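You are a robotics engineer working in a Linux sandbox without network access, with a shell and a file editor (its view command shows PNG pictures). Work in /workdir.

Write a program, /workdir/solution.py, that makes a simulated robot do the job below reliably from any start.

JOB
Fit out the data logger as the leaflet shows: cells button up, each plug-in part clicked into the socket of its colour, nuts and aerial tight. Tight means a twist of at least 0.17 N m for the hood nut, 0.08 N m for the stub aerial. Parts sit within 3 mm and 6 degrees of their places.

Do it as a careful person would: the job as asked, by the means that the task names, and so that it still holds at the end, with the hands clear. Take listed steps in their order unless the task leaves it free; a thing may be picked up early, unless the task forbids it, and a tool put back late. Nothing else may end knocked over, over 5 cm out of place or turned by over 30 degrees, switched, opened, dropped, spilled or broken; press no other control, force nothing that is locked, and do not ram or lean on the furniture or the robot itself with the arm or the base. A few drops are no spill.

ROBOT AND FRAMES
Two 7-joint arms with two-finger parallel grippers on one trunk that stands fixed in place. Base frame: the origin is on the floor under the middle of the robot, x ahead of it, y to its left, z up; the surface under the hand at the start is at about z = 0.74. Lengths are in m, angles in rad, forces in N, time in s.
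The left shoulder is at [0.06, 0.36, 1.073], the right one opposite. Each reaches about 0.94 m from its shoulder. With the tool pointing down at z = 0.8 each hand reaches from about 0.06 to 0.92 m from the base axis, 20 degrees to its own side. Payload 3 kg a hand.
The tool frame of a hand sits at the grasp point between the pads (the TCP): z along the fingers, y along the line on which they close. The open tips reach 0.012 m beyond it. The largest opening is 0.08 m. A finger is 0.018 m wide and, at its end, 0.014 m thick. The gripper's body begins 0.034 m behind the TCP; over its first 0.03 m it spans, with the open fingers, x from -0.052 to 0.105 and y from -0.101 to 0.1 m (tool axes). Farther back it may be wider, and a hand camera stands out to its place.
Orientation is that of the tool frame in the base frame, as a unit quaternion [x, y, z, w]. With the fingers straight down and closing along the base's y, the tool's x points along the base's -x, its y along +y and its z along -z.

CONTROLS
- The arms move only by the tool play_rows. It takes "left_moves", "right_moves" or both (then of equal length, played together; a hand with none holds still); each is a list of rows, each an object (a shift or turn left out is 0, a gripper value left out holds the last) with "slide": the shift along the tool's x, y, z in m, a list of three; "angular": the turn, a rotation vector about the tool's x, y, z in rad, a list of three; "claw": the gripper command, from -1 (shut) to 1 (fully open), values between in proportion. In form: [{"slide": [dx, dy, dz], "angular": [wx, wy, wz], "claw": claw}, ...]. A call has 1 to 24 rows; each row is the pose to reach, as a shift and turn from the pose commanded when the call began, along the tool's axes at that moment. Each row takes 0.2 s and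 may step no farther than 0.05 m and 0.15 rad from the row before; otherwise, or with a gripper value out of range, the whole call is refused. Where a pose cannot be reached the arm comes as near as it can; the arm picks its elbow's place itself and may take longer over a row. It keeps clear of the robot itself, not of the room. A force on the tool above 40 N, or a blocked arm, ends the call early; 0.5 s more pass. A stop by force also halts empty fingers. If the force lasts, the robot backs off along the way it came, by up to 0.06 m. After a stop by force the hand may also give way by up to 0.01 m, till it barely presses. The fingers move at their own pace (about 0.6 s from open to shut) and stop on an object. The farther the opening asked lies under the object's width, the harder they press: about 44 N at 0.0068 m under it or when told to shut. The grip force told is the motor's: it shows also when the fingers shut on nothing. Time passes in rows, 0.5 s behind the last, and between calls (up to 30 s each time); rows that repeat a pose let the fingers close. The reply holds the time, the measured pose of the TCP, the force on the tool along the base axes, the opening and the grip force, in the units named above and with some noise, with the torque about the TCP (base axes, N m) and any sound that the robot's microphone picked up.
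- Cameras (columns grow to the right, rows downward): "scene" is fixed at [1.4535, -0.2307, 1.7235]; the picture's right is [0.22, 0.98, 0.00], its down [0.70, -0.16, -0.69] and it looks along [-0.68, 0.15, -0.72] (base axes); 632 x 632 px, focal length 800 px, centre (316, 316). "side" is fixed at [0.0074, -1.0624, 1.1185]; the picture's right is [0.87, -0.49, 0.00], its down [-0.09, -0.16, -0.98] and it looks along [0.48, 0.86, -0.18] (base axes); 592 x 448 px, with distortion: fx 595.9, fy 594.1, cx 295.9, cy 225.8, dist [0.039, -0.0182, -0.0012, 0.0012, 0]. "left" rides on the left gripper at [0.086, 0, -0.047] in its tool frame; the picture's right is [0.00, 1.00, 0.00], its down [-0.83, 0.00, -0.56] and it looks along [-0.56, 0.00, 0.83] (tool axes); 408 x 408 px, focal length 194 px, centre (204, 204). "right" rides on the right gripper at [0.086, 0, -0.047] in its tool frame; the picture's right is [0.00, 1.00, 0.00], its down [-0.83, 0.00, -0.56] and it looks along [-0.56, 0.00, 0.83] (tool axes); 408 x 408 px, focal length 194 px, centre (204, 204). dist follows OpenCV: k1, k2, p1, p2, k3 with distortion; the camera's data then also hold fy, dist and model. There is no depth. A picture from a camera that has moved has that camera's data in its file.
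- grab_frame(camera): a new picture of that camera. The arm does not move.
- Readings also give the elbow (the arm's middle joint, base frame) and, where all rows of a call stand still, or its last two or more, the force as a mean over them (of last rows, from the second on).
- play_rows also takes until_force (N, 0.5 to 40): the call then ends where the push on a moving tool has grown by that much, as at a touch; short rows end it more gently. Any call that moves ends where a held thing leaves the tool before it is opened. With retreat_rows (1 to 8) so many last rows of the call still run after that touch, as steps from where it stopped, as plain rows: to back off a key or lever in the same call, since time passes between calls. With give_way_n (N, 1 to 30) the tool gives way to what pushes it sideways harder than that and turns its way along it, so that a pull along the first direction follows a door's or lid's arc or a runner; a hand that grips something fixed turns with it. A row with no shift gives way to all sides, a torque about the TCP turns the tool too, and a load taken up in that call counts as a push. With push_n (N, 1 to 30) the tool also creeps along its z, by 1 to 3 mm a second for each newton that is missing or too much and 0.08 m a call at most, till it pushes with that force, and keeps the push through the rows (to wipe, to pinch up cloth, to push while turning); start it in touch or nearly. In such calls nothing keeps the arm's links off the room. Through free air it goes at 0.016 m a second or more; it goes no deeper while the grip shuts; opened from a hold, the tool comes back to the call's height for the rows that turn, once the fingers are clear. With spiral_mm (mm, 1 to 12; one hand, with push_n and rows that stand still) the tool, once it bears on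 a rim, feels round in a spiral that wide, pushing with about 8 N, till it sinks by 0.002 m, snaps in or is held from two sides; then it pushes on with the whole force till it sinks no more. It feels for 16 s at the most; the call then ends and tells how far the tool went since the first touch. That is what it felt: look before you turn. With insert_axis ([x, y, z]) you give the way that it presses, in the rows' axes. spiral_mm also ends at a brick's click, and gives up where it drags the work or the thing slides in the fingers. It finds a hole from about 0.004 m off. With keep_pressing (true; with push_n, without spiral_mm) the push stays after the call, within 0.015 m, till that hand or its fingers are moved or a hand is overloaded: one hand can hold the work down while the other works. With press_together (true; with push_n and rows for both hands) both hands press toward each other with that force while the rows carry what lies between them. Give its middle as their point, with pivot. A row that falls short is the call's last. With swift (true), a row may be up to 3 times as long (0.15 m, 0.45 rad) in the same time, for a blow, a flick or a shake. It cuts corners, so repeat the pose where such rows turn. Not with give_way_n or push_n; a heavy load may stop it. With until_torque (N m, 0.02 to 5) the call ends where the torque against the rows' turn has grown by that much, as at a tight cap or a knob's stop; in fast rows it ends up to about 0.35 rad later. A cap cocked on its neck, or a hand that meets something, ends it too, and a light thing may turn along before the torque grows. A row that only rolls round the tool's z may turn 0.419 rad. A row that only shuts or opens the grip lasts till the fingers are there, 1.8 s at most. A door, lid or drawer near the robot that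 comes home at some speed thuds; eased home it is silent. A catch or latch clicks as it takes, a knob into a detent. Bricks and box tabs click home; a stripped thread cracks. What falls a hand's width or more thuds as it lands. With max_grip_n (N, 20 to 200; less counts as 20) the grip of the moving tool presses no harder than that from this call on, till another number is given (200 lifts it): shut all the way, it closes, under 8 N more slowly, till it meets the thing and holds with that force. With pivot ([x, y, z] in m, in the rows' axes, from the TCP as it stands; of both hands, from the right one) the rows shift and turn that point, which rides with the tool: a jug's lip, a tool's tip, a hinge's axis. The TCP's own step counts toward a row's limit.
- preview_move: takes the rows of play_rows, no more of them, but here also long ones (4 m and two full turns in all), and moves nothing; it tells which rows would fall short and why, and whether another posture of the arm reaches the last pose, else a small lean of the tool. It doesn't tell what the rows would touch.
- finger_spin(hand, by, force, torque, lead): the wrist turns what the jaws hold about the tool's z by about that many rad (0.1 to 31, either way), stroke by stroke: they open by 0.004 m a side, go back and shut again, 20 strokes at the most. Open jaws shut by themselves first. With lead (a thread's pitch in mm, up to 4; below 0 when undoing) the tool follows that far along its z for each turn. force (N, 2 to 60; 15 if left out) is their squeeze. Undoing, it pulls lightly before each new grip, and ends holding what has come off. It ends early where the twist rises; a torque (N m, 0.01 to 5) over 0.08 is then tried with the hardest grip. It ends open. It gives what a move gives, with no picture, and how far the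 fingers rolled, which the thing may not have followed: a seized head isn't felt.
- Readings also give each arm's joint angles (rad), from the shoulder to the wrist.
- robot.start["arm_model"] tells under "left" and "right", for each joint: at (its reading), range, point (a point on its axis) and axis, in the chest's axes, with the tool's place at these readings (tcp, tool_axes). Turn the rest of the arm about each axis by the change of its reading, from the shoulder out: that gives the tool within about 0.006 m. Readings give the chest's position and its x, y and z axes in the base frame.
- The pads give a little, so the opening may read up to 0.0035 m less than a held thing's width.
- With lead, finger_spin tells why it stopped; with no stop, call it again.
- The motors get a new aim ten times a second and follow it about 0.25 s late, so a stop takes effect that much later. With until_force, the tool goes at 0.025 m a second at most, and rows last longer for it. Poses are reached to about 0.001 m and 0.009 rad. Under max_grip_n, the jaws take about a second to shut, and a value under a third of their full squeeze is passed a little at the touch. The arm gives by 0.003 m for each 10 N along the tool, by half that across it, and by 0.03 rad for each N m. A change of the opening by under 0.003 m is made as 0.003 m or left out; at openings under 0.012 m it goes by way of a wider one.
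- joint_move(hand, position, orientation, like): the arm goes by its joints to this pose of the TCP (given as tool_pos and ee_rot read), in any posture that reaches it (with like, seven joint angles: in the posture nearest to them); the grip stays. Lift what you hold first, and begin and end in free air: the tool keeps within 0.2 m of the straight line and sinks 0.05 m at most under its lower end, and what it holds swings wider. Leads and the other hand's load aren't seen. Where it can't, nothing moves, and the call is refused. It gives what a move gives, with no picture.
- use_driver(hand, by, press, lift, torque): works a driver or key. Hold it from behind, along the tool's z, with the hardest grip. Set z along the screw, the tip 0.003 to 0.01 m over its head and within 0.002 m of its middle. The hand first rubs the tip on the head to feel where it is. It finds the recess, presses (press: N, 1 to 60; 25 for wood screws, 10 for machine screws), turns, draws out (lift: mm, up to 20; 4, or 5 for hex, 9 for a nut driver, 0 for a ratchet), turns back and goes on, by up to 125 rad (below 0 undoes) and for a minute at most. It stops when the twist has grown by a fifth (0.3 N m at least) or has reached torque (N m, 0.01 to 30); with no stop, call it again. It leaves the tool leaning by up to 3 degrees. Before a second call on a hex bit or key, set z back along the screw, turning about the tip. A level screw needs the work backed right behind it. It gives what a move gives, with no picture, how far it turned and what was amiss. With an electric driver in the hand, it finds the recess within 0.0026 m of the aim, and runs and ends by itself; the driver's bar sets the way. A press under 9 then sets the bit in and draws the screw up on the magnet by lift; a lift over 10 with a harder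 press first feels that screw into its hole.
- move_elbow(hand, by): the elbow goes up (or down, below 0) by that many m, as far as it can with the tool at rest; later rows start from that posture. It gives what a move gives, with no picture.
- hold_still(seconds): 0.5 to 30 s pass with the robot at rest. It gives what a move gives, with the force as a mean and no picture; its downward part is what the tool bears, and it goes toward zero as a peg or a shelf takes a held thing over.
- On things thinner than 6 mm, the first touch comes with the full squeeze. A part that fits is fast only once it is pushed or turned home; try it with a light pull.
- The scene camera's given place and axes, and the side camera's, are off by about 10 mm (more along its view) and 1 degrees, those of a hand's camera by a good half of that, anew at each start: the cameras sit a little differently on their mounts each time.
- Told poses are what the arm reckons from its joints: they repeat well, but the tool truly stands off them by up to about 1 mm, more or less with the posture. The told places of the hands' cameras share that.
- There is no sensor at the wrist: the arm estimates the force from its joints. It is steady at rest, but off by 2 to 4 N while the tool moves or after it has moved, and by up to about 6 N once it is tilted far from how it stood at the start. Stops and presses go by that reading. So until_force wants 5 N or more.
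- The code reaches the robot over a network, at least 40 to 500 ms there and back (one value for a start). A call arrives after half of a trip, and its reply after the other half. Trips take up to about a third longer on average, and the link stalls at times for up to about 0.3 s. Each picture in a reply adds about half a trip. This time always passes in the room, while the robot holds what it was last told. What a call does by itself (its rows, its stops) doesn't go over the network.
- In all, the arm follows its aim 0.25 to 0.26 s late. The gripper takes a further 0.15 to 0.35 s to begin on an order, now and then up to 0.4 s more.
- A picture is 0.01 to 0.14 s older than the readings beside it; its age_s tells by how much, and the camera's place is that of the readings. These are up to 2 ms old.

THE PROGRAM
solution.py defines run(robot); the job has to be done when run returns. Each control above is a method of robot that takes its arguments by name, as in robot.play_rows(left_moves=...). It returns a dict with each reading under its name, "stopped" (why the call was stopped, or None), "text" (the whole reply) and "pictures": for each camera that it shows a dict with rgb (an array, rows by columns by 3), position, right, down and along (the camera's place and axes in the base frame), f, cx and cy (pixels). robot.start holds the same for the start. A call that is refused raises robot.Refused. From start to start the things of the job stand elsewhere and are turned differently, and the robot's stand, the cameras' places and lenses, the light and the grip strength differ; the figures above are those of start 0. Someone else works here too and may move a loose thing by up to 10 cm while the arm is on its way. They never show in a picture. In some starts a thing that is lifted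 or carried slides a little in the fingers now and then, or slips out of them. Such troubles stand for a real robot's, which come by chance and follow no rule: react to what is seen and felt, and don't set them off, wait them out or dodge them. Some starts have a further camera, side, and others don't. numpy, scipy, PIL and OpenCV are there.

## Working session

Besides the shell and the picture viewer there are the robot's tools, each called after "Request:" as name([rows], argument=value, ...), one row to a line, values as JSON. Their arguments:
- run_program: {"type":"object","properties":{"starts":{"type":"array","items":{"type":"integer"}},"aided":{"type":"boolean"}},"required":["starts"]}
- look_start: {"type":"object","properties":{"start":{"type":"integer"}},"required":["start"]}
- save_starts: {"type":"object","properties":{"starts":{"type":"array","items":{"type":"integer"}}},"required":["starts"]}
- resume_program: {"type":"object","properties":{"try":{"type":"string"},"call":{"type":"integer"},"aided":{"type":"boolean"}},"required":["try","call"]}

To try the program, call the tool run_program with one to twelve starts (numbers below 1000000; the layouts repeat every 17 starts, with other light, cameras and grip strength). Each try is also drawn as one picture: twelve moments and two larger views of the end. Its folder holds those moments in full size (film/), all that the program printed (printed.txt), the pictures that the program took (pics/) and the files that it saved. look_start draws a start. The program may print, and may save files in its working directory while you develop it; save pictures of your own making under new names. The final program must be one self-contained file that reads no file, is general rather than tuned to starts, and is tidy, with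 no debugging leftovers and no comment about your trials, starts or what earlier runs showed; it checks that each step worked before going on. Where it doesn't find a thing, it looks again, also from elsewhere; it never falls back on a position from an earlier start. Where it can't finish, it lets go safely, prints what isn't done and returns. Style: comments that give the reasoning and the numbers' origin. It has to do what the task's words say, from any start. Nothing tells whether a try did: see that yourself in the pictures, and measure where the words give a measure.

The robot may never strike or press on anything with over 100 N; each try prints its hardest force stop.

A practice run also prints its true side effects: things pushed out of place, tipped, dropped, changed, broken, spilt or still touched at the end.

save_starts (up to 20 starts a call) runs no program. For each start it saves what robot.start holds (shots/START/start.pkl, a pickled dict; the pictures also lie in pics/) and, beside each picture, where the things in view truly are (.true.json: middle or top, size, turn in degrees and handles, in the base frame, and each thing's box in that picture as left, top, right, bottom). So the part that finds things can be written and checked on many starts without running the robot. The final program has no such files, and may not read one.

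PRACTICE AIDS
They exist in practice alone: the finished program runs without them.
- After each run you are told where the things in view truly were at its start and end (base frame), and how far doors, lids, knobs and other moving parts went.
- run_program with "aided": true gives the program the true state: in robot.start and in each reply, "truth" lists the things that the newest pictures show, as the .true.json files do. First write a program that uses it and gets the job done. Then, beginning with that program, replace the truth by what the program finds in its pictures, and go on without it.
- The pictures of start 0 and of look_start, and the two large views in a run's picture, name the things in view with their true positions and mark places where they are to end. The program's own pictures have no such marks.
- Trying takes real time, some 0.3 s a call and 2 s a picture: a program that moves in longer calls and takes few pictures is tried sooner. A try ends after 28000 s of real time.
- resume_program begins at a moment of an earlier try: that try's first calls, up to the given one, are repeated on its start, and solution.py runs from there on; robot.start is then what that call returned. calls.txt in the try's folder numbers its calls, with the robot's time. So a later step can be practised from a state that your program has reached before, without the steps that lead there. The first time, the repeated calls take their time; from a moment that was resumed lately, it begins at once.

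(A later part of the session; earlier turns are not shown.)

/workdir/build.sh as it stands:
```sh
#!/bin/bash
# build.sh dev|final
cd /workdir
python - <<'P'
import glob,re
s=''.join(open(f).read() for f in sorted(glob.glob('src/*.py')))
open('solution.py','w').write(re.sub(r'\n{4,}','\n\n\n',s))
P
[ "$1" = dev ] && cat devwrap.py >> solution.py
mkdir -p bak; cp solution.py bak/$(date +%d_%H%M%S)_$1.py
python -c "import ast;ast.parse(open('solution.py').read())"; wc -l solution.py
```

```bash
cd /workdir; sed -n 1,300p src/g_search.py
```

```text
# ---------------------------------------------------------------- finding the loose parts

TONES = np.array([[1 / 3, 1 / 3, 1 / 3], [1, -1, 0], [-0.5, -0.5, 1]], np.float32)
NAMES = list(COLOURS)
# What else a surface of a colour may look like, in shade or with a gloss.
NEUTRALS = ("white", "silver", "black")
LOOKALIKES = {"white": NEUTRALS[:2], "black": NEUTRALS[1:], "green": NEUTRALS[:2]}
EDGE_WORTH = 4 * MM   # a length of edge counts as much as a strip of colour this wide
CHANCE = np.random.default_rng(0)


def presence(kind):
    """The quality from which a part counts as seen.

    A bare place has about 0 and a part 0.3 to 0.6; a pale part on the pale table has half of that.
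    """
    return 0.09 if kind.is_pale else 0.15


class Part(Thing):
    """A loose thing of a known kind."""

    def __init__(self, kind, pose):
        super().__init__(kind.shape, pose)
        self.kind, self.name = kind, kind.name
        self.moves = 0     # how often it has been put down elsewhere
        self.quality = 0   # how clearly it showed last
        self.step = None   # in which it was fitted


class HeightMap:
    """The highest point over each square millimetre of the table."""

    ORIGIN, SIZE = np.array([0.1, -0.8]), np.array([1100, 1600])

    def __init__(self, kit, pieces, margin=0.0):
        """Each piece, given by its corners, grows by the margin sideways and by half of it upward."""
        self.heights = np.full(self.SIZE[::-1], kit[2, 3] - MAT_THICKNESS, np.float32)
        pieces = [carry(kit, MAT.corners)] + [corners + margin / 2 * Z for corners in pieces]
        for corners in sorted(pieces, key=lambda corners: corners[:, 2].max()):
            outline = cv2.convexHull(np.round((corners[:, :2] - self.ORIGIN) / MM).astype(np.int32))
            cv2.fillConvexPoly(self.heights, outline, corners[:, 2].max())
            if margin:
                cv2.polylines(self.heights, [outline], True, corners[:, 2].max(), round(2 * margin / MM))

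    def under(self, points):
        cells = np.clip((points[..., :2] - self.ORIGIN) / MM + 0.5, 0, self.SIZE - 1).astype(int)
        return self.heights[cells[..., 1], cells[..., 0]]

    def air(self, points):
        """How far the lowest of the points is above what lies under it."""
        return np.min(points[..., 2] - self.under(points), -1)


def misfit(tones, name):
    """Negative log-likelihood of each pixel under a colour: its own share, and the colour's breadth."""
    light, spread_of_light, *tint = COLOURS[name]
    depth = np.hypot(*tint)
    hue = np.array(tint, np.float32) / depth if depth else np.array([0, 1], np.float32)
    # Shading and gloss change how deep a colour is much more than its hue.
    sigmas = spread_of_light, 0.035 + 0.17 * depth, 0.025 + 0.06 * depth
    brighter = tones[..., 0] - light
    if name == "table":   # shadows darken it, but nothing makes it much brighter
        brighter = np.maximum(brighter, 1.8 * brighter)
    squares = ((brighter / sigmas[0]) ** 2
               + ((tones[..., 1:] @ hue - depth) / sigmas[1]) ** 2
               + ((tones[..., 1] * hue[1] - tones[..., 2] * hue[0]) / sigmas[2]) ** 2)
    return 4.5 * np.log1p(squares / 6).astype(np.float32), np.log(np.prod(sigmas))


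class Evidence:
    """How much each pixel of a view speaks for (up to 1) or against (-1) each colour and edge."""

    def __init__(self, view, kit, known):
        self.view = view
        width, height = view.size
        pixels = np.dstack(np.meshgrid(np.arange(width), np.arange(height)))
        camera = inverse(kit) @ view.camera
        rays = np.dstack([(pixels - view.centre) / view.f, np.ones((height, width))]) @ camera[:3, :3].T
        ground = camera[:3, 3] - rays * camera[2, 3] / np.minimum(rays[..., 2:], -1e-3)
        on_mat, on_table = MAT.gap(ground - 5 * MM * Z) < 0, TABLE.gap(ground - 15 * MM * Z) < 0
        hand = self.covered(view.hand.pieces())
        tones = self.tones(on_mat, on_table & ~hand & ~self.covered(pieces_of(known)))
        own, breadths = zip(*(misfit(tones, name) for name in NAMES))
        misfits = np.dstack(own) + np.float32(breadths)
        near = np.ones((7, 7), np.uint8)
        bare = np.minimum(misfits[..., NAMES.index("mat")] + 9 * cv2.erode(np.uint8(~on_mat), near),
                          misfits[..., NAMES.index("table")] + 9 * cv2.erode(np.uint8(on_mat), near))
        # Clear, which comes before white, is too much like other colours to be their rival.
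        rival = np.minimum(bare, misfits[..., NAMES.index("white"):].min(2) + 2)
        # A pixel that suits a colour well says little against it, even if it suits the table better.
        self.colours = np.tanh(np.maximum(rival[..., None] - misfits, -0.7 * np.dstack(own)) / 2)
        # The structure tensor, scaled so that a clear edge gives 0.7 across itself, a blank -0.3.
        dx, dy = (cv2.Sobel(tones, cv2.CV_32F, *order, scale=1 / 8) for order in ((1, 0), (0, 1)))
        tensor = np.dstack([np.sum(a * b, 2) for a, b in ((dx, dx), (dx, dy), (dy, dy))])
        grain = 0.012 + 2.8 / (view.rgb.mean(2, keepdims=True) + 8)   # it weighs more in dark places
        tensor /= tensor[..., :1] + tensor[..., 2:] + grain ** 2
        self.edges = cv2.GaussianBlur(tensor, (0, 0), 0.8) - np.float32([0.3, 0, 0.3])
        self.on_table = on_table
        self.weights = np.float32(~hand & view.within(pixels, 1)) * np.where(on_table, 1, 0.3)

    def tones(self, on_mat, on_ground):
        """The picture's tones with the camera's cast, the exposure and soft shadows taken out."""
        tones = np.log(self.view.rgb + 8) @ TONES.T
        expected = np.where(on_mat[..., None], np.delete(COLOURS["mat"], 1), 0)
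        offsets, arm = (tones - expected).astype(np.float32), self.view.arm
        if arm.light is None:
            table = on_ground & ~on_mat
            arm.light = np.median(offsets[table if table.mean() > 0.02 else on_ground], 0)
        # The hood may hide most of the mat; its tint gives it away.
        on_ground = on_ground & np.all(abs(offsets - arm.light)[..., 1:] < (0.07, 0.11), 2)
        if on_ground.mean() > 0.1:
            arm.light = np.median(offsets[on_ground], 0)
        offsets -= arm.light
        # The shelf's shadow is as dark as a black part, but much wider: the second pass tells them apart.
        shade = 0
        for depth in (1.2, 0.4):
            bare = on_ground & np.all(abs(offsets - shade) < (depth, 0.06, 0.08), 2)
            sums = np.dstack([offsets * bare[..., None], bare]).astype(np.float32)
            sums = cv2.GaussianBlur(cv2.resize(sums, (51, 51), interpolation=cv2.INTER_AREA), (0, 0), 3)
            shade = cv2.resize(sums[..., :3] / (sums[..., 3:] + 0.02), tones.shape[1::-1])
        return tones - arm.light - shade

    def covered(self, pieces):
        mask = np.zeros(self.view.size[::-1], np.uint8)
        for corners in pieces:
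            cv2.fillConvexPoly(mask, self.view.outline(corners), 1)
        return cv2.dilate(mask, np.ones((5, 5), np.uint8)) > 0

    def explain(self, thing):
        """Where a known thing shows, its own colours and edges are no evidence for another."""
        solids = list(zip(thing.shape.solids, thing.pieces()))
        masks = {colour: self.covered(corners for solid, corners in solids if solid.colour == colour)
                 for colour in {solid.colour for solid, _ in solids}}
        if "clear" in masks:   # the hood's top hides its far walls
            masks["clear"] &= ~masks["white"]
        for colour, mask in masks.items():
            for name in (colour, *LOOKALIKES.get(colour, NEUTRALS)):
                channel = self.colours[..., NAMES.index(name)]
                np.minimum(channel, 0, out=channel, where=mask)
            self.edges[mask & (self.weights > 0.4)] *= 0.5
            np.minimum(self.weights, 0.4, out=self.weights, where=mask)

    def lookup(self, pixels):
        """Flat indices of the pixels, and how much each of them counts."""
        column, row = np.moveaxis(np.clip(pixels + 0.5, 0, self.view.size - 1).astype(int), -1, 0)
        index = row * self.view.size[0] + column
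        return index, self.weights.ravel()[index]

    def in_sight(self, points, screens):
        return ~np.any([screen.hides(points, self.view.eye) for screen in screens], 0)

    def score(self, shape, poses, screens):
        """For each pose: the area that speaks for the shape there, and all the area in sight.

        What the screens hide of the shape in the first pose counts in none.
        """
        view = self.view
        if not view.within(view.project(poses[:, :3, 3]), -60).any():
            return np.zeros((2, len(poses)))
        skins, areas, edges, lengths = shape.aspects
        local = inverse(view.camera) @ poses
        axes, places = local[:, :3, :3].transpose(0, 2, 1), local[:, None, :3, 3]
        eyes = -(axes @ places.transpose(0, 2, 1))[..., 0] - shape.middle
        aspect = np.argmax(eyes @ DIRECTIONS.T, 1)
        skin, edge = skins[aspect], edges[aspect]
        index, seen = self.lookup(view.pixels(shape.skin[0][skin] @ axes + places))
        if screens:
            seen *= self.in_sight(carry(poses[0], shape.skin[0]), screens)[skin]
        colour = self.colours.reshape(-1, len(NAMES))[index, shape.skin[3][skin]]
        total, whole = (areas[aspect] * np.sum(seen * value, 1) for value in (colour, 1))
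        points = shape.points[edge] @ axes + places
        pixels = view.pixels(points)
        u, v = np.moveaxis(unit(view.pixels(points + 0.1 * MM * shape.tangents[edge] @ axes) - pixels), -1, 0)
        index, seen = self.lookup(pixels)
        if screens:
            seen *= self.in_sight(carry(poses[0], shape.points), screens)[edge]
        xx, xy, yy = np.moveaxis(self.edges.reshape(-1, 3)[index], -1, 0)
        across = xx * v * v - 2 * xy * u * v + yy * u * u
        worth = lengths[aspect] * EDGE_WORTH
        nearness = 0.2 / max(np.linalg.norm(eyes.mean(0)), 0.1)
        return nearness * np.array([total + worth * np.sum(seen * across, 1),
                                    whole + worth * np.sum(seen, 1)])


def frames(places, axes):
    poses = np.tile(np.eye(4), (len(places), 1, 1))
    poses[:, :3, 3], poses[:, :3, :3] = places, axes
    return poses


def all_nudged(poses, steps):
    return frames(poses[..., :3, 3] + steps[:, :3],
                  Rotation.from_rotvec(steps[:, 3:]).as_matrix() @ poses[..., :3, :3])


def apart(places, spacing):
    """The places without those that lie near an earlier one."""
    return [place for i, place in enumerate(places)
            if np.all(np.linalg.norm(places[:i, :2] - place[:2], axis=1) > spacing)]


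class Search:
    """Looks for parts in several views at once, among known things.

    No part lies lower than the floor. The roof is the top of all that is known: a part may lie on
    that, or stand in a cup or holder below it, but it hardly floats above it.
    """

    def __init__(self, views, kit, known, floor):
        self.views, self.kit, self.known = views, kit, list(known)
        roof = HeightMap(kit, pieces_of(thing for thing in known if thing.shape is not LEAFLET))
        self.grounds = floor, roof
        self.evidence = [Evidence(view, kit, known) for view in views]

    def score(self, shape, poses, screens=()):
        return sum(evidence.score(shape, poses, screens) for evidence in self.evidence)

    def quality(self, part, screens=(), scrap=300 * MM ** 2, piece=None):
        """The share of what shows of the part that speaks for it; less where only a scrap shows."""
        total, whole = self.score(piece or part.kind.sign, part.pose[None], screens)[:, 0]
        return total / (whole + (2500 * MM ** 2 if part.kind.is_large else scrap))

    def blobs(self, kind, colour, height, ground, middle, reach):
        """Places at a height over the ground where the views agree on a colour, best first."""
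        steps = [np.arange(-r, r, 3 * MM) for r in np.broadcast_to(reach, 2)]
        points = np.dstack([*np.meshgrid(*steps), np.zeros((len(steps[1]), len(steps[0])))]) + middle
        points[..., 2] = ground.under(points) + height
        votes, voters = 0, 0
        for evidence in self.evidence:
            index, seen = evidence.lookup(evidence.view.project(points))
            votes += seen * evidence.colours.reshape(-1, len(NAMES))[index, NAMES.index(colour)]
            voters += seen
        votes = np.maximum(votes / (voters + 1.5), 0)
        # The leaflet shows all the parts too, and the things aside may have their colours.
        on_plan = carry(inverse(self.kit), points) * (1, 1, 0) - 8 * MM * Z
        votes[LEAFLET.solids[0].gap(on_plan) < 0] = 0
        if kind is not HOOD:
            votes[ASIDE.gap(on_plan) < 60 * MM] = 0
        votes = cv2.GaussianBlur(votes, (0, 0), 12 if kind is BOARD else 1.3)
        peaks = (votes > 0.04) & (votes == cv2.dilate(votes, np.ones((9, 9))))
        return points[peaks][np.argsort(-votes[peaks])]

    def airs(self, kind, poses):
        """How high each pose lies above the floor and above the roof."""
        points = kind.sign.bulk @ poses[:, :3, :3].transpose(0, 2, 1) + poses[:, None, :3, 3]
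        return [ground.air(points) - kind.perch for ground in self.grounds]

    def merit(self, kind, poses, falling=0):
        """Scores poses after lifting them out of the floor, or dropping them to floor (1) or roof (2).

        A part that leans or floats needs something under it, which is rare: that costs a share.
        """
        floor, roof = self.airs(kind, poses)
        sink = np.choose(falling, [np.minimum(floor, 0), floor, roof])
        poses[:, 2, 3] -= sink
        leaning = np.minimum(kind.lean(poses[:, 2, :3]) / (20 * DEG), 1)
        floating = np.maximum(roof - sink, 0) / (20 * MM)
        return self.score(kind.sign, poses)[0] * (1 - 0.12 * np.minimum(leaning + floating, 4))

    def climb(self, kind, poses):
        """Improves the best few poses by ever smaller random steps; gives the best."""
        floor, roof = self.airs(kind, poses)
        falling = np.repeat((1, 2), (len(poses), np.sum(roof < floor - 2 * MM)))
        poses = np.vstack([poses, poses[roof < floor - 2 * MM]])
        scores, climbers, radius = self.merit(kind, poses, falling), [], kind.sign.radius
        for _ in range(5):   # five that differ in attitude by 40 degrees or more
            climbers.append(poses[scores.argmax()])
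            scores[np.einsum("nij,ij->n", poses[:, :3, :3], climbers[-1][:3, :3]) > 2.5] = -np.inf
        climbers, count = np.array(climbers), 42
        sigmas = np.r_[[0.2 * radius] * 2, 3 * MM, [0.02 if kind.is_large else 0.25] * 2, 0.2]
        for size in np.geomspace(1, 2.5 * MM / radius, 16 if kind.is_large else 10):
            steps = CHANCE.normal(size=(len(climbers) * count, 6)) * size * sigmas
            steps[CHANCE.random(len(steps)) < 0.5, 3:5] = 0
            steps[::count] = 0
            tried = all_nudged(np.repeat(climbers, count, 0), steps)
            falling = np.resize((0, 1, 0, 1, 0, 2), len(tried))
            scores = self.merit(kind, tried, falling).reshape(-1, count)
            climbers = tried[scores.argmax(1) + count * np.arange(len(scores))]
            climbers = climbers[np.argsort(-scores.max(1))[:5 if size > 0.4 else 2]]
        return climbers[0]

    def around(self, kind, place):
        """The best pose of a kind near a place, trying each way that it can lie."""
        fine = 2 if kind is BOARD else 1   # being long and narrow, it has to be met more exactly
        attitudes = [turn(yaw * Z) @ rest for rest in kind.rests for yaw in np.arange(0, 360, 20 / fine) * DEG
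                     if yaw == 0 or not (kind.is_round and abs(rest[2, 2]) > 0.99)]
        steps = np.linspace(-0.5, 0.5, 4 * fine + 1)
        offsets = np.array([(x, y, 0) for x in steps for y in steps if np.hypot(x, y) < 0.6])
        places = place + offsets * kind.sign.radius
        return self.climb(kind, frames(np.repeat(places, len(attitudes), 0),
                                       np.tile(attitudes, (len(places), 1, 1))))

    def candidates(self, kind, wanted, middle, reach):
        """Likely poses for so many parts of a kind.

        Black has many false leads. A pale part may hardly show against the table, so it is also
        sought higher up, against what lies behind it, and beside every black tongue.
```

```bash
cd /workdir; ./build.sh final; cp solution.py bak/final_run037.py; rm -rf bak/src_run037; cp -r src bak/src_run037; md5sum solution.py; cat t41.py; python t41.py 036
```

```text
2363 solution.py
1e9de02430bbea9f6c12dee2aea526d0  solution.py
import cv2,glob,sys,numpy as np
ims=[]
for d in sorted(glob.glob('runs/%s_start*'%sys.argv[1])):
    f=glob.glob(d+'/film/11_*.png')[0]
    im=cv2.imread(f)[:,120:520]
    im=cv2.resize(im[60:360,100:400],(450,450),interpolation=cv2.INTER_CUBIC)
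    cv2.putText(im,d[-8:],(5,20),0,0.6,(0,255,255),2)
    ims.append(im)
while len(ims)%4: ims.append(ims[0]*0)
cv2.imwrite('v/a.png',np.vstack([np.hstack(ims[i:i+4]) for i in range(0,len(ims),4)]))
```

View /workdir/v/a.png

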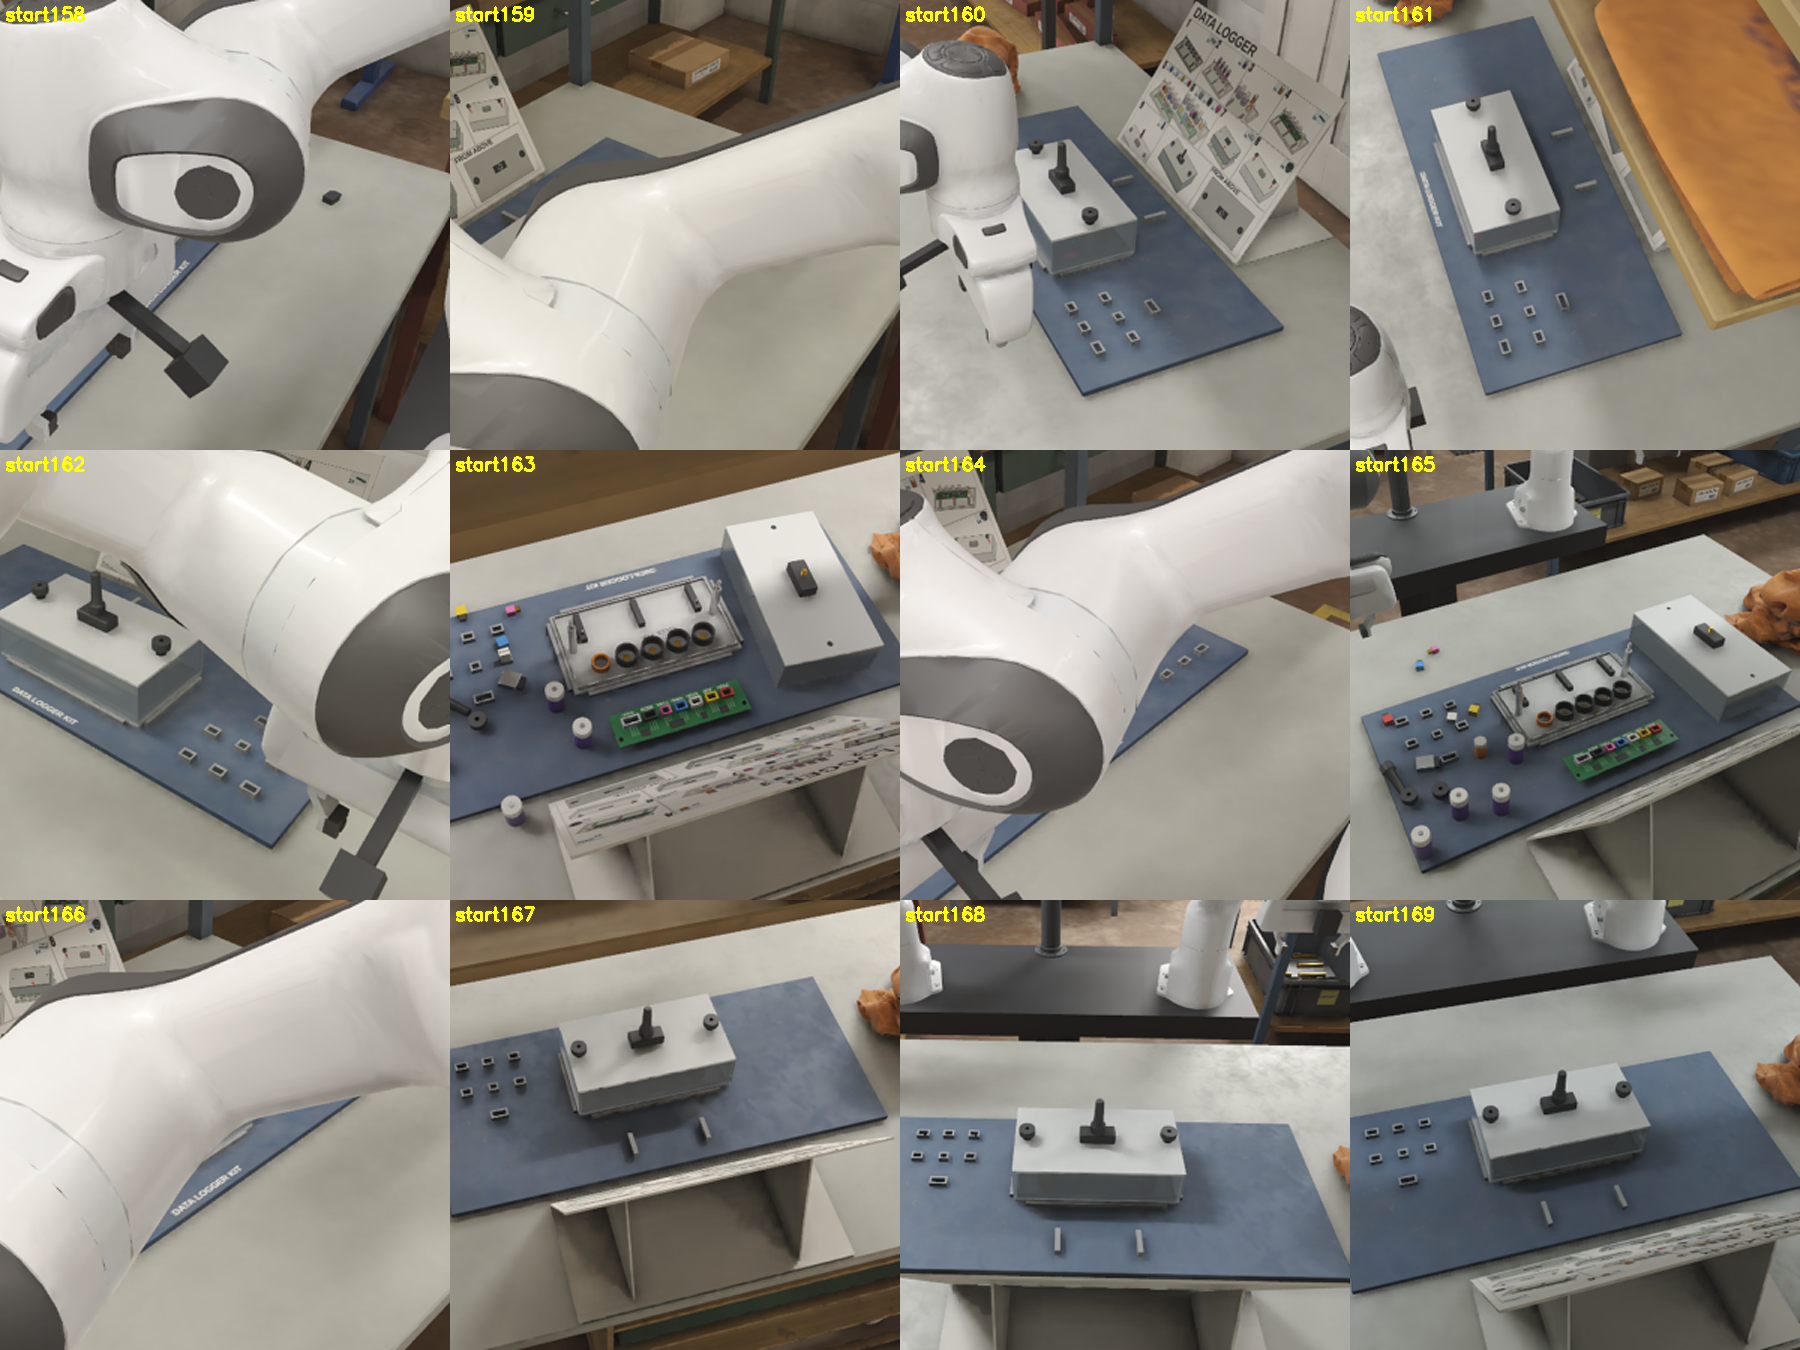

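```bash
cd /workdir; cat > t52.py <<'P'
# the last hand picture of each start of a run (the look at the aerial)
import cv2,glob,sys,numpy as np
ims=[]
for d in sorted(glob.glob('runs/%s_start*'%sys.argv[1])):
    if len(sys.argv)>2 and d[-3:] not in sys.argv[2:]: continue
    f=max(glob.glob(d+'/pics/*_[lr]*.png'),key=lambda f:int(f.split('/')[-1].split('_')[0]))
    im=cv2.resize(cv2.imread(f)[::-1,::-1][110:290,114:294],(260,260),interpolation=cv2.INTER_CUBIC)
    cv2.putText(im,d[-3:],(5,20),0,0.6,(0,0,255),2); ims.append(im)
n=min(5,len(ims))
while len(ims)%n: ims.append(ims[0]*0)
cv2.imwrite('v/a.png',np.vstack([np.hstack(ims[i:i+n]) for i in range(0,len(ims),n)]))
P
python t52.py 036 159 164 166
```

```text
(no output)
```

View /workdir/v/a.png

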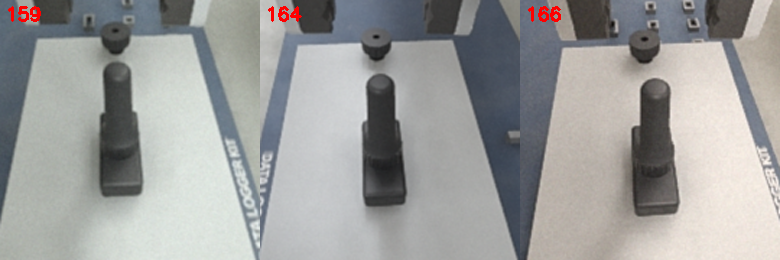

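```bash
cd /workdir && md5sum solution.py bak/final_run037.py && ls && free -m && wc -l solution.py
```

```text
1e9de02430bbea9f6c12dee2aea526d0  solution.py
1e9de02430bbea9f6c12dee2aea526d0  bak/final_run037.py
__pycache__
ba.py
bak
build.sh
cal0.pkl
chk.py
collect.py
dev.py
devwrap.py
drops.json
jq.py
kin.py
lg.sh
lib.py
m1.py
m2.pkl
m2.py
m3.pkl
m3.py
m4.py
m5.py
meas.py
mon.txt
pics
rec.py
runs
shots
solution.py
src
start0
t1.py
t10.py
t11.py
t12.py
t13.py
t14.py
t15.py
t16.py
t17.py
t18.py
t19.py
t2.py
t20.py
t21.py
t22.py
t23.py
t24.py
t25.py
t26.py
t27.py
t28.py
t29.py
t3.py
t30.py
t31.py
t32.py
t33.py
t34.py
t35.py
t36.py
t37.py
t38.py
t39.py
t4.py
t40.py
t41.py
t42.py
t43.py
t44.py
t45.py
t46.py
t5.py
t50.py
t51.py
t52.py
t6.py
t7.py
t8.py
t9.py
tj.py
tr.py
v
vw.py
               total        used        free      shared  buff/cache   available
Mem:            3984         336        3442          13         457        3648
Swap:              0           0           0
2363 solution.py
```

Request:
run_program(starts=[170,171,172,173,174,175,176,177])

```text
start 170: the program ran to its end; ended at 2360 s after 1092 calls; force stops 0; side effects: none; picture: runs/037_start170/film.png
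truly, at the start (base frame, m): lithium cell middle [0.758, -0.058, 0.775], turned -147.0 degrees; lithium cell middle [0.636, -0.075, 0.775], turned 53.0 degrees; lithium cell middle [0.842, -0.219, 0.753], turned -106.0 degrees; lithium cell middle [0.82, -0.239, 0.765], turned 60.0 degrees; desiccant canister middle [0.718, -0.266, 0.768], turned 144.0 degrees; circuit board middle [0.757, 0.09, 0.768], turned -90.0 degrees; logger hood middle [0.645, 0.355, 0.797], turned 0.0 degrees; terminal plug middle [0.504, -0.233, 0.756], turned -149.0 degrees; terminal plug middle [0.563, -0.091, 0.756], turned 73.0 degrees; terminal plug middle [0.472, -0.103, 0.749], turned 100.0 degrees; terminal plug middle [0.518, -0.137, 0.756], turned 14.0 degrees; blade fuse middle [0.422, -0.151, 0.746], turned 101.0 degrees; memory module middle [0.589, -0.264, 0.756], turned -16.0 degrees; radio module middle [0.642, -0.252, 0.756], turned 122.0 degrees; hood nut middle [0.628, -0.123, 0.76], turned -1.0 degrees; hood nut middle [0.66, -0.165, 0.76], turned 41.0 degrees
truly, at the end (base frame, m): lithium cell middle [0.646, 0.129, 0.784], turned -135.0 degrees; lithium cell middle [0.645, 0.169, 0.784], turned 65.0 degrees; lithium cell middle [0.645, 0.05, 0.784], turned -134.0 degrees; lithium cell middle [0.646, 0.089, 0.784], turned 87.0 degrees; desiccant canister middle [0.645, 0.01, 0.776], turned 150.0 degrees; circuit board middle [0.577, 0.089, 0.776], turned -90.0 degrees; logger hood middle [0.61, 0.09, 0.805], turned -90.0 degrees; terminal plug middle [0.571, 0.161, 0.786], turned 89.0 degrees; terminal plug middle [0.571, 0.138, 0.786], turned 89.0 degrees; terminal plug middle [0.571, 0.115, 0.786], turned -90.0 degrees; terminal plug middle [0.571, 0.092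, 0.786], turned 90.0 degrees; blade fuse middle [0.571, 0.07, 0.785], turned 89.0 degrees; memory module middle [0.571, 0.046, 0.789], turned 90.0 degrees; radio module middle [0.571, 0.018, 0.792], turned 90.0 degrees; hood nut middle [0.61, 0.2, 0.834], turned -24.0 degrees; hood nut middle [0.609, -0.022, 0.834], turned 87.0 degrees
radio module: the radio module has left the fingers
radio module: the radio module has left the fingers
radio module: the fingers closed to 24 mm, not 20 mm

start 171: the program ran to its end; ended at 2401 s after 1046 calls; force stops 0; side effects: none; picture: runs/037_start171/film.png
truly, at the start (base frame, m): lithium cell middle [0.702, 0.25, 0.775], turned -5.0 degrees; lithium cell middle [0.783, -0.042, 0.775], turned -134.0 degrees; lithium cell middle [0.848, -0.168, 0.765], turned -34.0 degrees; lithium cell middle [0.677, -0.286, 0.765], turned -130.0 degrees; desiccant canister middle [0.681, -0.144, 0.768], turned 91.0 degrees; circuit board middle [0.757, 0.09, 0.768], turned -90.0 degrees; logger hood middle [0.645, 0.355, 0.797], turned 0.0 degrees; terminal plug middle [0.594, -0.318, 0.746], turned 123.0 degrees; terminal plug middle [0.515, -0.083, 0.756], turned 109.0 degrees; terminal plug middle [0.551, -0.15, 0.756], turned 15.0 degrees; terminal plug middle [0.472, -0.099, 0.746], turned -26.0 degrees; blade fuse middle [0.465, -0.142, 0.746], turned 17.0 degrees; memory module middle [0.497, -0.288, 0.746], turned -57.0 degrees; radio module middle [0.671, -0.094, 0.756], turned -72.0 degrees; hood nut middle [0.734, -0.09, 0.76], turned -63.0 degrees; hood nut middle [0.643, -0.232, 0.76], turned 148.0 degrees
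truly, at the end (base frame, m): lithium cell middle [0.646, 0.169, 0.784], turned 32.0 degrees; lithium cell middle [0.646, 0.09, 0.784], turned -127.0 degrees; lithium cell middle [0.646, 0.049, 0.784], turned -8.0 degrees; lithium cell middle [0.646, 0.129, 0.784], turned -106.0 degrees; desiccant canister middle [0.645, 0.009, 0.776], turned 114.0 degrees; circuit board middle [0.578, 0.09, 0.776], turned -90.0 degrees; logger hood middle [0.61, 0.09, 0.805], turned -90.0 degrees; terminal plug middle [0.572, 0.162, 0.786], turned 90.0 degrees; terminal plug middle [0.572, 0.139, 0.786], turned 89.0 degrees; terminal plug middle [0.572, 0.115, 0.786], turned 89.0 degrees; terminal plug middle [0.572, 0.093, 0.786], turned 89.0 degrees; blade fuse middle [0.572, 0.071, 0.784], turned 90.0 degrees; memory module middle [0.572, 0.047, 0.79], turned 90.0 degrees; radio module middle [0.572, 0.019, 0.792], turned 89.0 degrees; hood nut middle [0.609, -0.021, 0.834], turned -14.0 degrees; hood nut middle [0.611, 0.201, 0.834], turned 143.0 degrees
cell 3: the cell has left the fingers
cell 4: the cell has left the fingers
white plug: the fingers closed on nothing
aerial: the aerial has left the fingers

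start 172: the program ran to its end; ended at 1819 s after 950 calls; force stops 0; side effects: none; picture: runs/037_start172/film.png
truly, at the start (base frame, m): lithium cell middle [0.815, -0.075, 0.775], turned -90.0 degrees; lithium cell middle [0.815, -0.13, 0.775], turned -90.0 degrees; lithium cell middle [0.886, -0.162, 0.765], turned -160.0 degrees; lithium cell middle [0.875, -0.283, 0.765], turned 30.0 degrees; desiccant canister middle [0.734, -0.143, 0.768], turned 154.0 degrees; circuit board middle [0.807, 0.09, 0.768], turned -90.0 degrees; logger hood middle [0.7, 0.327, 0.797], turned 5.0 degrees; terminal plug middle [0.598, -0.336, 0.746], turned -6.0 degrees; terminal plug middle [0.549, -0.173, 0.756], turned 153.0 degrees; terminal plug middle [0.634, -0.086, 0.756], turned -113.0 degrees; terminal plug middle [0.587, -0.088, 0.756], turned -180.0 degrees; blade fuse middle [0.462, -0.196, 0.746], turned -179.0 degrees; memory module middle [0.518, -0.238, 0.746], turned -39.0 degrees; radio module middle [0.692, -0.119, 0.756], turned -13.0 degrees; hood nut middle [0.78, -0.252, 0.76], turned -18.0 degrees; hood nut middle [0.697, -0.215, 0.76], turned -158.0 degrees
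truly, at the end (base frame, m): lithium cell middle [0.695, 0.129, 0.784], turned -58.0 degrees; lithium cell middle [0.695, 0.169, 0.784], turned -48.0 degrees; lithium cell middle [0.695, 0.048, 0.784], turned -109.0 degrees; lithium cell middle [0.695, 0.089, 0.784], turned 108.0 degrees; desiccant canister middle [0.695, 0.009, 0.776], turned 172.0 degrees; circuit board middle [0.627, 0.09, 0.776], turned -90.0 degrees; logger hood middle [0.659, 0.09, 0.805], turned -90.0 degrees; terminal plug middle [0.621, 0.162, 0.786], turned 90.0 degrees; terminal plug middle [0.621, 0.139, 0.786], turned 90.0 degrees; terminal plug middle [0.621, 0.116, 0.786], turned 90.0 degrees; terminal plug middle [0.621, 0.093, 0.786], turned 90.0 degrees; blade fuse middle [0.621, 0.071, 0.785], turned 90.0 degrees; memory module middle [0.621, 0.048, 0.79], turned 90.0 degrees; radio module middle [0.621, 0.02, 0.791], turned 90.0 degrees; hood nut middle [0.659, 0.2, 0.834], turned -113.0 degrees; hood nut middle [0.659, -0.022, 0.834], turned 173.0 degrees
yellow plug: the yellow plug seems to have moved

start 173: the program ran to its end; ended at 1726 s after 815 calls; force stops 0; side effects: none; picture: runs/037_start173/film.png
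truly, at the start (base frame, m): lithium cell middle [0.786, -0.158, 0.775], turned -178.0 degrees; lithium cell middle [0.639, -0.179, 0.775], turned -116.0 degrees; lithium cell middle [0.859, -0.288, 0.765], turned -99.0 degrees; lithium cell middle [0.791, -0.362, 0.775], turned 86.0 degrees; desiccant canister middle [0.673, -0.35, 0.768], turned 107.0 degrees; circuit board middle [0.757, -0.01, 0.768], turned -90.0 degrees; logger hood middle [0.645, 0.255, 0.797], turned 0.0 degrees; terminal plug middle [0.499, -0.357, 0.756], turned -2.0 degrees; terminal plug middle [0.548, -0.181, 0.756], turned -134.0 degrees; terminal plug middle [0.414, -0.215, 0.746], turned -107.0 degrees; terminal plug middle [0.487, -0.208, 0.756], turned -144.0 degrees; blade fuse middle [0.412, -0.289, 0.746], turned -21.0 degrees; memory module middle [0.62, -0.365, 0.756], turned -125.0 degrees; radio module middle [0.717, -0.355, 0.756], turned 102.0 degrees; hood nut middle [0.667, -0.223, 0.76], turned 78.0 degrees; hood nut middle [0.65, -0.295, 0.76], turned -84.0 degrees
truly, at the end (base frame, m): lithium cell middle [0.645, 0.029, 0.784], turned -138.0 degrees; lithium cell middle [0.645, -0.011, 0.784], turned -122.0 degrees; lithium cell middle [0.645, -0.051, 0.784], turned -37.0 degrees; lithium cell middle [0.645, 0.069, 0.784], turned 150.0 degrees; desiccant canister middle [0.645, -0.091, 0.776], turned 138.0 degrees; circuit board middle [0.578, -0.01, 0.776], turned -91.0 degrees; logger hood middle [0.61, -0.01, 0.805], turned -90.0 degrees; terminal plug middle [0.572, 0.062, 0.786], turned 89.0 degrees; terminal plug middle [0.572, 0.04, 0.786], turned 89.0 degrees; terminal plug middle [0.572, 0.016, 0.786], turned 89.0 degrees; terminal plug middle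 [0.572, -0.006, 0.786], turned 89.0 degrees; blade fuse middle [0.571, -0.029, 0.784], turned 90.0 degrees; memory module middle [0.571, -0.052, 0.789], turned 89.0 degrees; radio module middle [0.571, -0.08, 0.792], turned 89.0 degrees; hood nut middle [0.61, 0.1, 0.834], turned 71.0 degrees; hood nut middle [0.609, -0.122, 0.834], turned -160.0 degrees

start 174: the program ran to its end; ended at 2032 s after 954 calls; force stops 0; side effects: none; picture: runs/037_start174/film.png
truly, at the start (base frame, m): lithium cell middle [0.785, -0.135, 0.775], turned -104.0 degrees; lithium cell middle [0.632, -0.074, 0.775], turned 67.0 degrees; lithium cell middle [0.765, -0.185, 0.775], turned -90.0 degrees; lithium cell middle [0.802, -0.261, 0.775], turned -87.0 degrees; desiccant canister middle [0.679, -0.196, 0.768], turned -114.0 degrees; circuit board middle [0.757, 0.09, 0.768], turned -90.0 degrees; logger hood middle [0.705, 0.398, 0.796], turned -2.0 degrees; terminal plug middle [0.504, -0.22, 0.756], turned -12.0 degrees; terminal plug middle [0.558, -0.129, 0.756], turned 100.0 degrees; terminal plug middle [0.59, -0.12, 0.763], turned -90.0 degrees; terminal plug middle [0.468, -0.114, 0.746], turned -48.0 degrees; blade fuse middle [0.543, -0.089, 0.756], turned -179.0 degrees; memory module middle [0.568, -0.294, 0.746], turned 143.0 degrees; radio module middle [0.697, -0.151, 0.756], turned -63.0 degrees; hood nut middle [0.692, -0.102, 0.76], turned -137.0 degrees; hood nut middle [0.72, -0.227, 0.76], turned -179.0 degrees
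truly, at the end (base frame, m): lithium cell middle [0.646, 0.09, 0.784], turned -68.0 degrees; lithium cell middle [0.645, 0.17, 0.784], turned 80.0 degrees; lithium cell middle [0.646, 0.049, 0.784], turned 18.0 degrees; lithium cell middle [0.645, 0.129, 0.784], turned -51.0 degrees; desiccant canister middle [0.645, 0.009, 0.776], turned -71.0 degrees; circuit board middle [0.577, 0.091, 0.776], turned -90.0 degrees; logger hood middle [0.61, 0.091, 0.805], turned -90.0 degrees; terminal plug middle [0.572, 0.163, 0.786], turned 90.0 degrees; terminal plug middle [0.572, 0.14, 0.786], turned 90.0 degrees; terminal plug middle [0.571, 0.117, 0.786], turned -91.0 degrees; terminal plug middle [0.571, 0.094, 0.786], turned 90.0 degrees; blade fuse middle [0.571, 0.072, 0.785], turned 89.0 degrees; memory module middle [0.571, 0.048, 0.789], turned 90.0 degrees; radio module middle [0.571, 0.02, 0.791], turned 90.0 degrees; hood nut middle [0.609, 0.201, 0.834], turned -93.0 degrees; hood nut middle [0.609, -0.021, 0.834], turned -157.0 degrees
cell 2: the cell is not where it was
cell 4: the cell has left the fingers

start 175: the program ran to its end; ended at 2001 s after 875 calls; force stops 0; side effects: none; picture: runs/037_start175/film.png
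truly, at the start (base frame, m): lithium cell middle [0.783, -0.039, 0.775], turned -149.0 degrees; lithium cell middle [0.765, -0.13, 0.775], turned -90.0 degrees; lithium cell middle [0.855, -0.188, 0.765], turned 63.0 degrees; lithium cell middle [0.747, -0.206, 0.775], turned 76.0 degrees; desiccant canister middle [0.705, -0.24, 0.768], turned -90.0 degrees; circuit board middle [0.757, 0.09, 0.768], turned -90.0 degrees; logger hood middle [0.661, 0.358, 0.797], turned -6.0 degrees; terminal plug middle [0.647, -0.285, 0.746], turned -78.0 degrees; terminal plug middle [0.507, -0.182, 0.756], turned -139.0 degrees; terminal plug middle [0.579, -0.181, 0.756], turned 85.0 degrees; terminal plug middle [0.466, -0.112, 0.746], turned -7.0 degrees; blade fuse middle [0.563, -0.101, 0.756], turned -45.0 degrees; memory module middle [0.389, -0.252, 0.746], turned 168.0 degrees; radio module middle [0.711, -0.101, 0.756], turned 106.0 degrees; hood nut middle [0.64, -0.206, 0.76], turned 148.0 degrees; hood nut middle [0.643, -0.118, 0.76], turned 0.0 degrees
truly, at the end (base frame, m): lithium cell middle [0.645, 0.171, 0.784], turned -156.0 degrees; lithium cell middle [0.645, 0.13, 0.784], turned -67.0 degrees; lithium cell middle [0.646, 0.049, 0.784], turned 134.0 degrees; lithium cell middle [0.645, 0.09, 0.784], turned 118.0 degrees; desiccant canister middle [0.646, 0.01, 0.776], turned -86.0 degrees; circuit board middle [0.577, 0.091, 0.776], turned -90.0 degrees; logger hood middle [0.61, 0.091, 0.805], turned -90.0 degrees; terminal plug middle [0.572, 0.164, 0.786], turned 90.0 degrees; terminal plug middle [0.572, 0.141, 0.786], turned 90.0 degrees; terminal plug middle [0.571, 0.118, 0.786], turned 90.0 degrees; terminal plug middle [0.571, 0.095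, 0.786], turned 90.0 degrees; blade fuse middle [0.571, 0.072, 0.785], turned 90.0 degrees; memory module middle [0.571, 0.049, 0.79], turned 90.0 degrees; radio module middle [0.571, 0.021, 0.791], turned 90.0 degrees; hood nut middle [0.61, 0.201, 0.834], turned 149.0 degrees; hood nut middle [0.609, -0.021, 0.834], turned -27.0 degrees

start 176: the program ran to its end; ended at 1796 s after 847 calls; force stops 0; side effects: none; picture: runs/037_start176/film.png
truly, at the start (base frame, m): lithium cell middle [0.838, -0.153, 0.775], turned -40.0 degrees; lithium cell middle [0.815, -0.23, 0.775], turned -90.0 degrees; lithium cell middle [0.889, -0.272, 0.765], turned -61.0 degrees; lithium cell middle [0.778, -0.384, 0.765], turned -12.0 degrees; desiccant canister middle [0.778, -0.229, 0.768], turned 5.0 degrees; circuit board middle [0.807, -0.01, 0.768], turned -90.0 degrees; logger hood middle [0.695, 0.255, 0.797], turned 0.0 degrees; terminal plug middle [0.651, -0.351, 0.756], turned -55.0 degrees; terminal plug middle [0.536, -0.229, 0.756], turned 46.0 degrees; terminal plug middle [0.635, -0.177, 0.756], turned -141.0 degrees; terminal plug middle [0.54, -0.196, 0.756], turned 158.0 degrees; blade fuse middle [0.518, -0.276, 0.751], turned -107.0 degrees; memory module middle [0.452, -0.403, 0.746], turned -125.0 degrees; radio module middle [0.732, -0.2, 0.756], turned 96.0 degrees; hood nut middle [0.688, -0.202, 0.76], turned -36.0 degrees; hood nut middle [0.7, -0.324, 0.76], turned 101.0 degrees
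truly, at the end (base frame, m): lithium cell middle [0.696, -0.011, 0.784], turned 21.0 degrees; lithium cell middle [0.695, 0.029, 0.784], turned -53.0 degrees; lithium cell middle [0.695, -0.052, 0.784], turned 17.0 degrees; lithium cell middle [0.695, 0.069, 0.784], turned 57.0 degrees; desiccant canister middle [0.696, -0.091, 0.776], turned 30.0 degrees; circuit board middle [0.627, -0.011, 0.776], turned -90.0 degrees; logger hood middle [0.66, -0.01, 0.805], turned -90.0 degrees; terminal plug middle [0.621, 0.061, 0.786], turned 89.0 degrees; terminal plug middle [0.621, 0.037, 0.786], turned 89.0 degrees; terminal plug middle [0.621, 0.015, 0.786], turned 89.0 degrees; terminal plug middle [0.621, -0.008, 0.786], turned 89.0 degrees; blade fuse middle [0.621, -0.03, 0.784], turned 90.0 degrees; memory module middle [0.621, -0.054, 0.789], turned 90.0 degrees; radio module middle [0.621, -0.082, 0.792], turned 90.0 degrees; hood nut middle [0.659, -0.122, 0.834], turned -72.0 degrees; hood nut middle [0.659, 0.1, 0.834], turned 122.0 degrees

start 177: the program ran to its end; ended at 1877 s after 938 calls; force stops 0; side effects: none; picture: runs/037_start177/film.png
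truly, at the start (base frame, m): lithium cell middle [0.775, -0.21, 0.775], turned 92.0 degrees; lithium cell middle [0.766, -0.261, 0.775], turned -76.0 degrees; lithium cell middle [0.755, -0.321, 0.775], turned -6.0 degrees; lithium cell middle [0.67, -0.458, 0.753], turned 3.0 degrees; desiccant canister middle [0.723, -0.453, 0.75], turned -178.0 degrees; circuit board middle [0.757, -0.06, 0.768], turned -90.0 degrees; logger hood middle [0.645, 0.205, 0.797], turned 0.0 degrees; terminal plug middle [0.554, -0.381, 0.756], turned -67.0 degrees; terminal plug middle [0.524, -0.239, 0.756], turned 12.0 degrees; terminal plug middle [0.552, -0.272, 0.756], turned 167.0 degrees; terminal plug middle [0.571, -0.309, 0.756], turned 158.0 degrees; blade fuse middle [0.589, -0.229, 0.756], turned -82.0 degrees; memory module middle [0.461, -0.426, 0.746], turned 136.0 degrees; radio module middle [0.653, -0.352, 0.756], turned -78.0 degrees; hood nut middle [0.707, -0.264, 0.76], turned -143.0 degrees; hood nut middle [0.663, -0.259, 0.76], turned 159.0 degrees
truly, at the end (base frame, m): lithium cell middle [0.646, -0.061, 0.784], turned 116.0 degrees; lithium cell middle [0.646, 0.019, 0.784], turned -15.0 degrees; lithium cell middle [0.646, -0.02, 0.784], turned 35.0 degrees; lithium cell middle [0.645, -0.099, 0.784], turned 15.0 degrees; desiccant canister middle [0.646, -0.14, 0.776], turned -180.0 degrees; circuit board middle [0.577, -0.059, 0.776], turned -90.0 degrees; logger hood middle [0.61, -0.06, 0.805], turned -90.0 degrees; terminal plug middle [0.571, 0.013, 0.786], turned 90.0 degrees; terminal plug middle [0.571, -0.011, 0.786], turned 90.0 degrees; terminal plug middle [0.571, -0.033, 0.786], turned 90.0 degrees; terminal plug middle [0.571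, -0.057, 0.786], turned 90.0 degrees; blade fuse middle [0.571, -0.078, 0.785], turned 90.0 degrees; memory module middle [0.571, -0.102, 0.789], turned 90.0 degrees; radio module middle [0.571, -0.129, 0.792], turned 89.0 degrees; hood nut middle [0.61, 0.051, 0.834], turned -86.0 degrees; hood nut middle [0.609, -0.171, 0.834], turned 115.0 degrees
```

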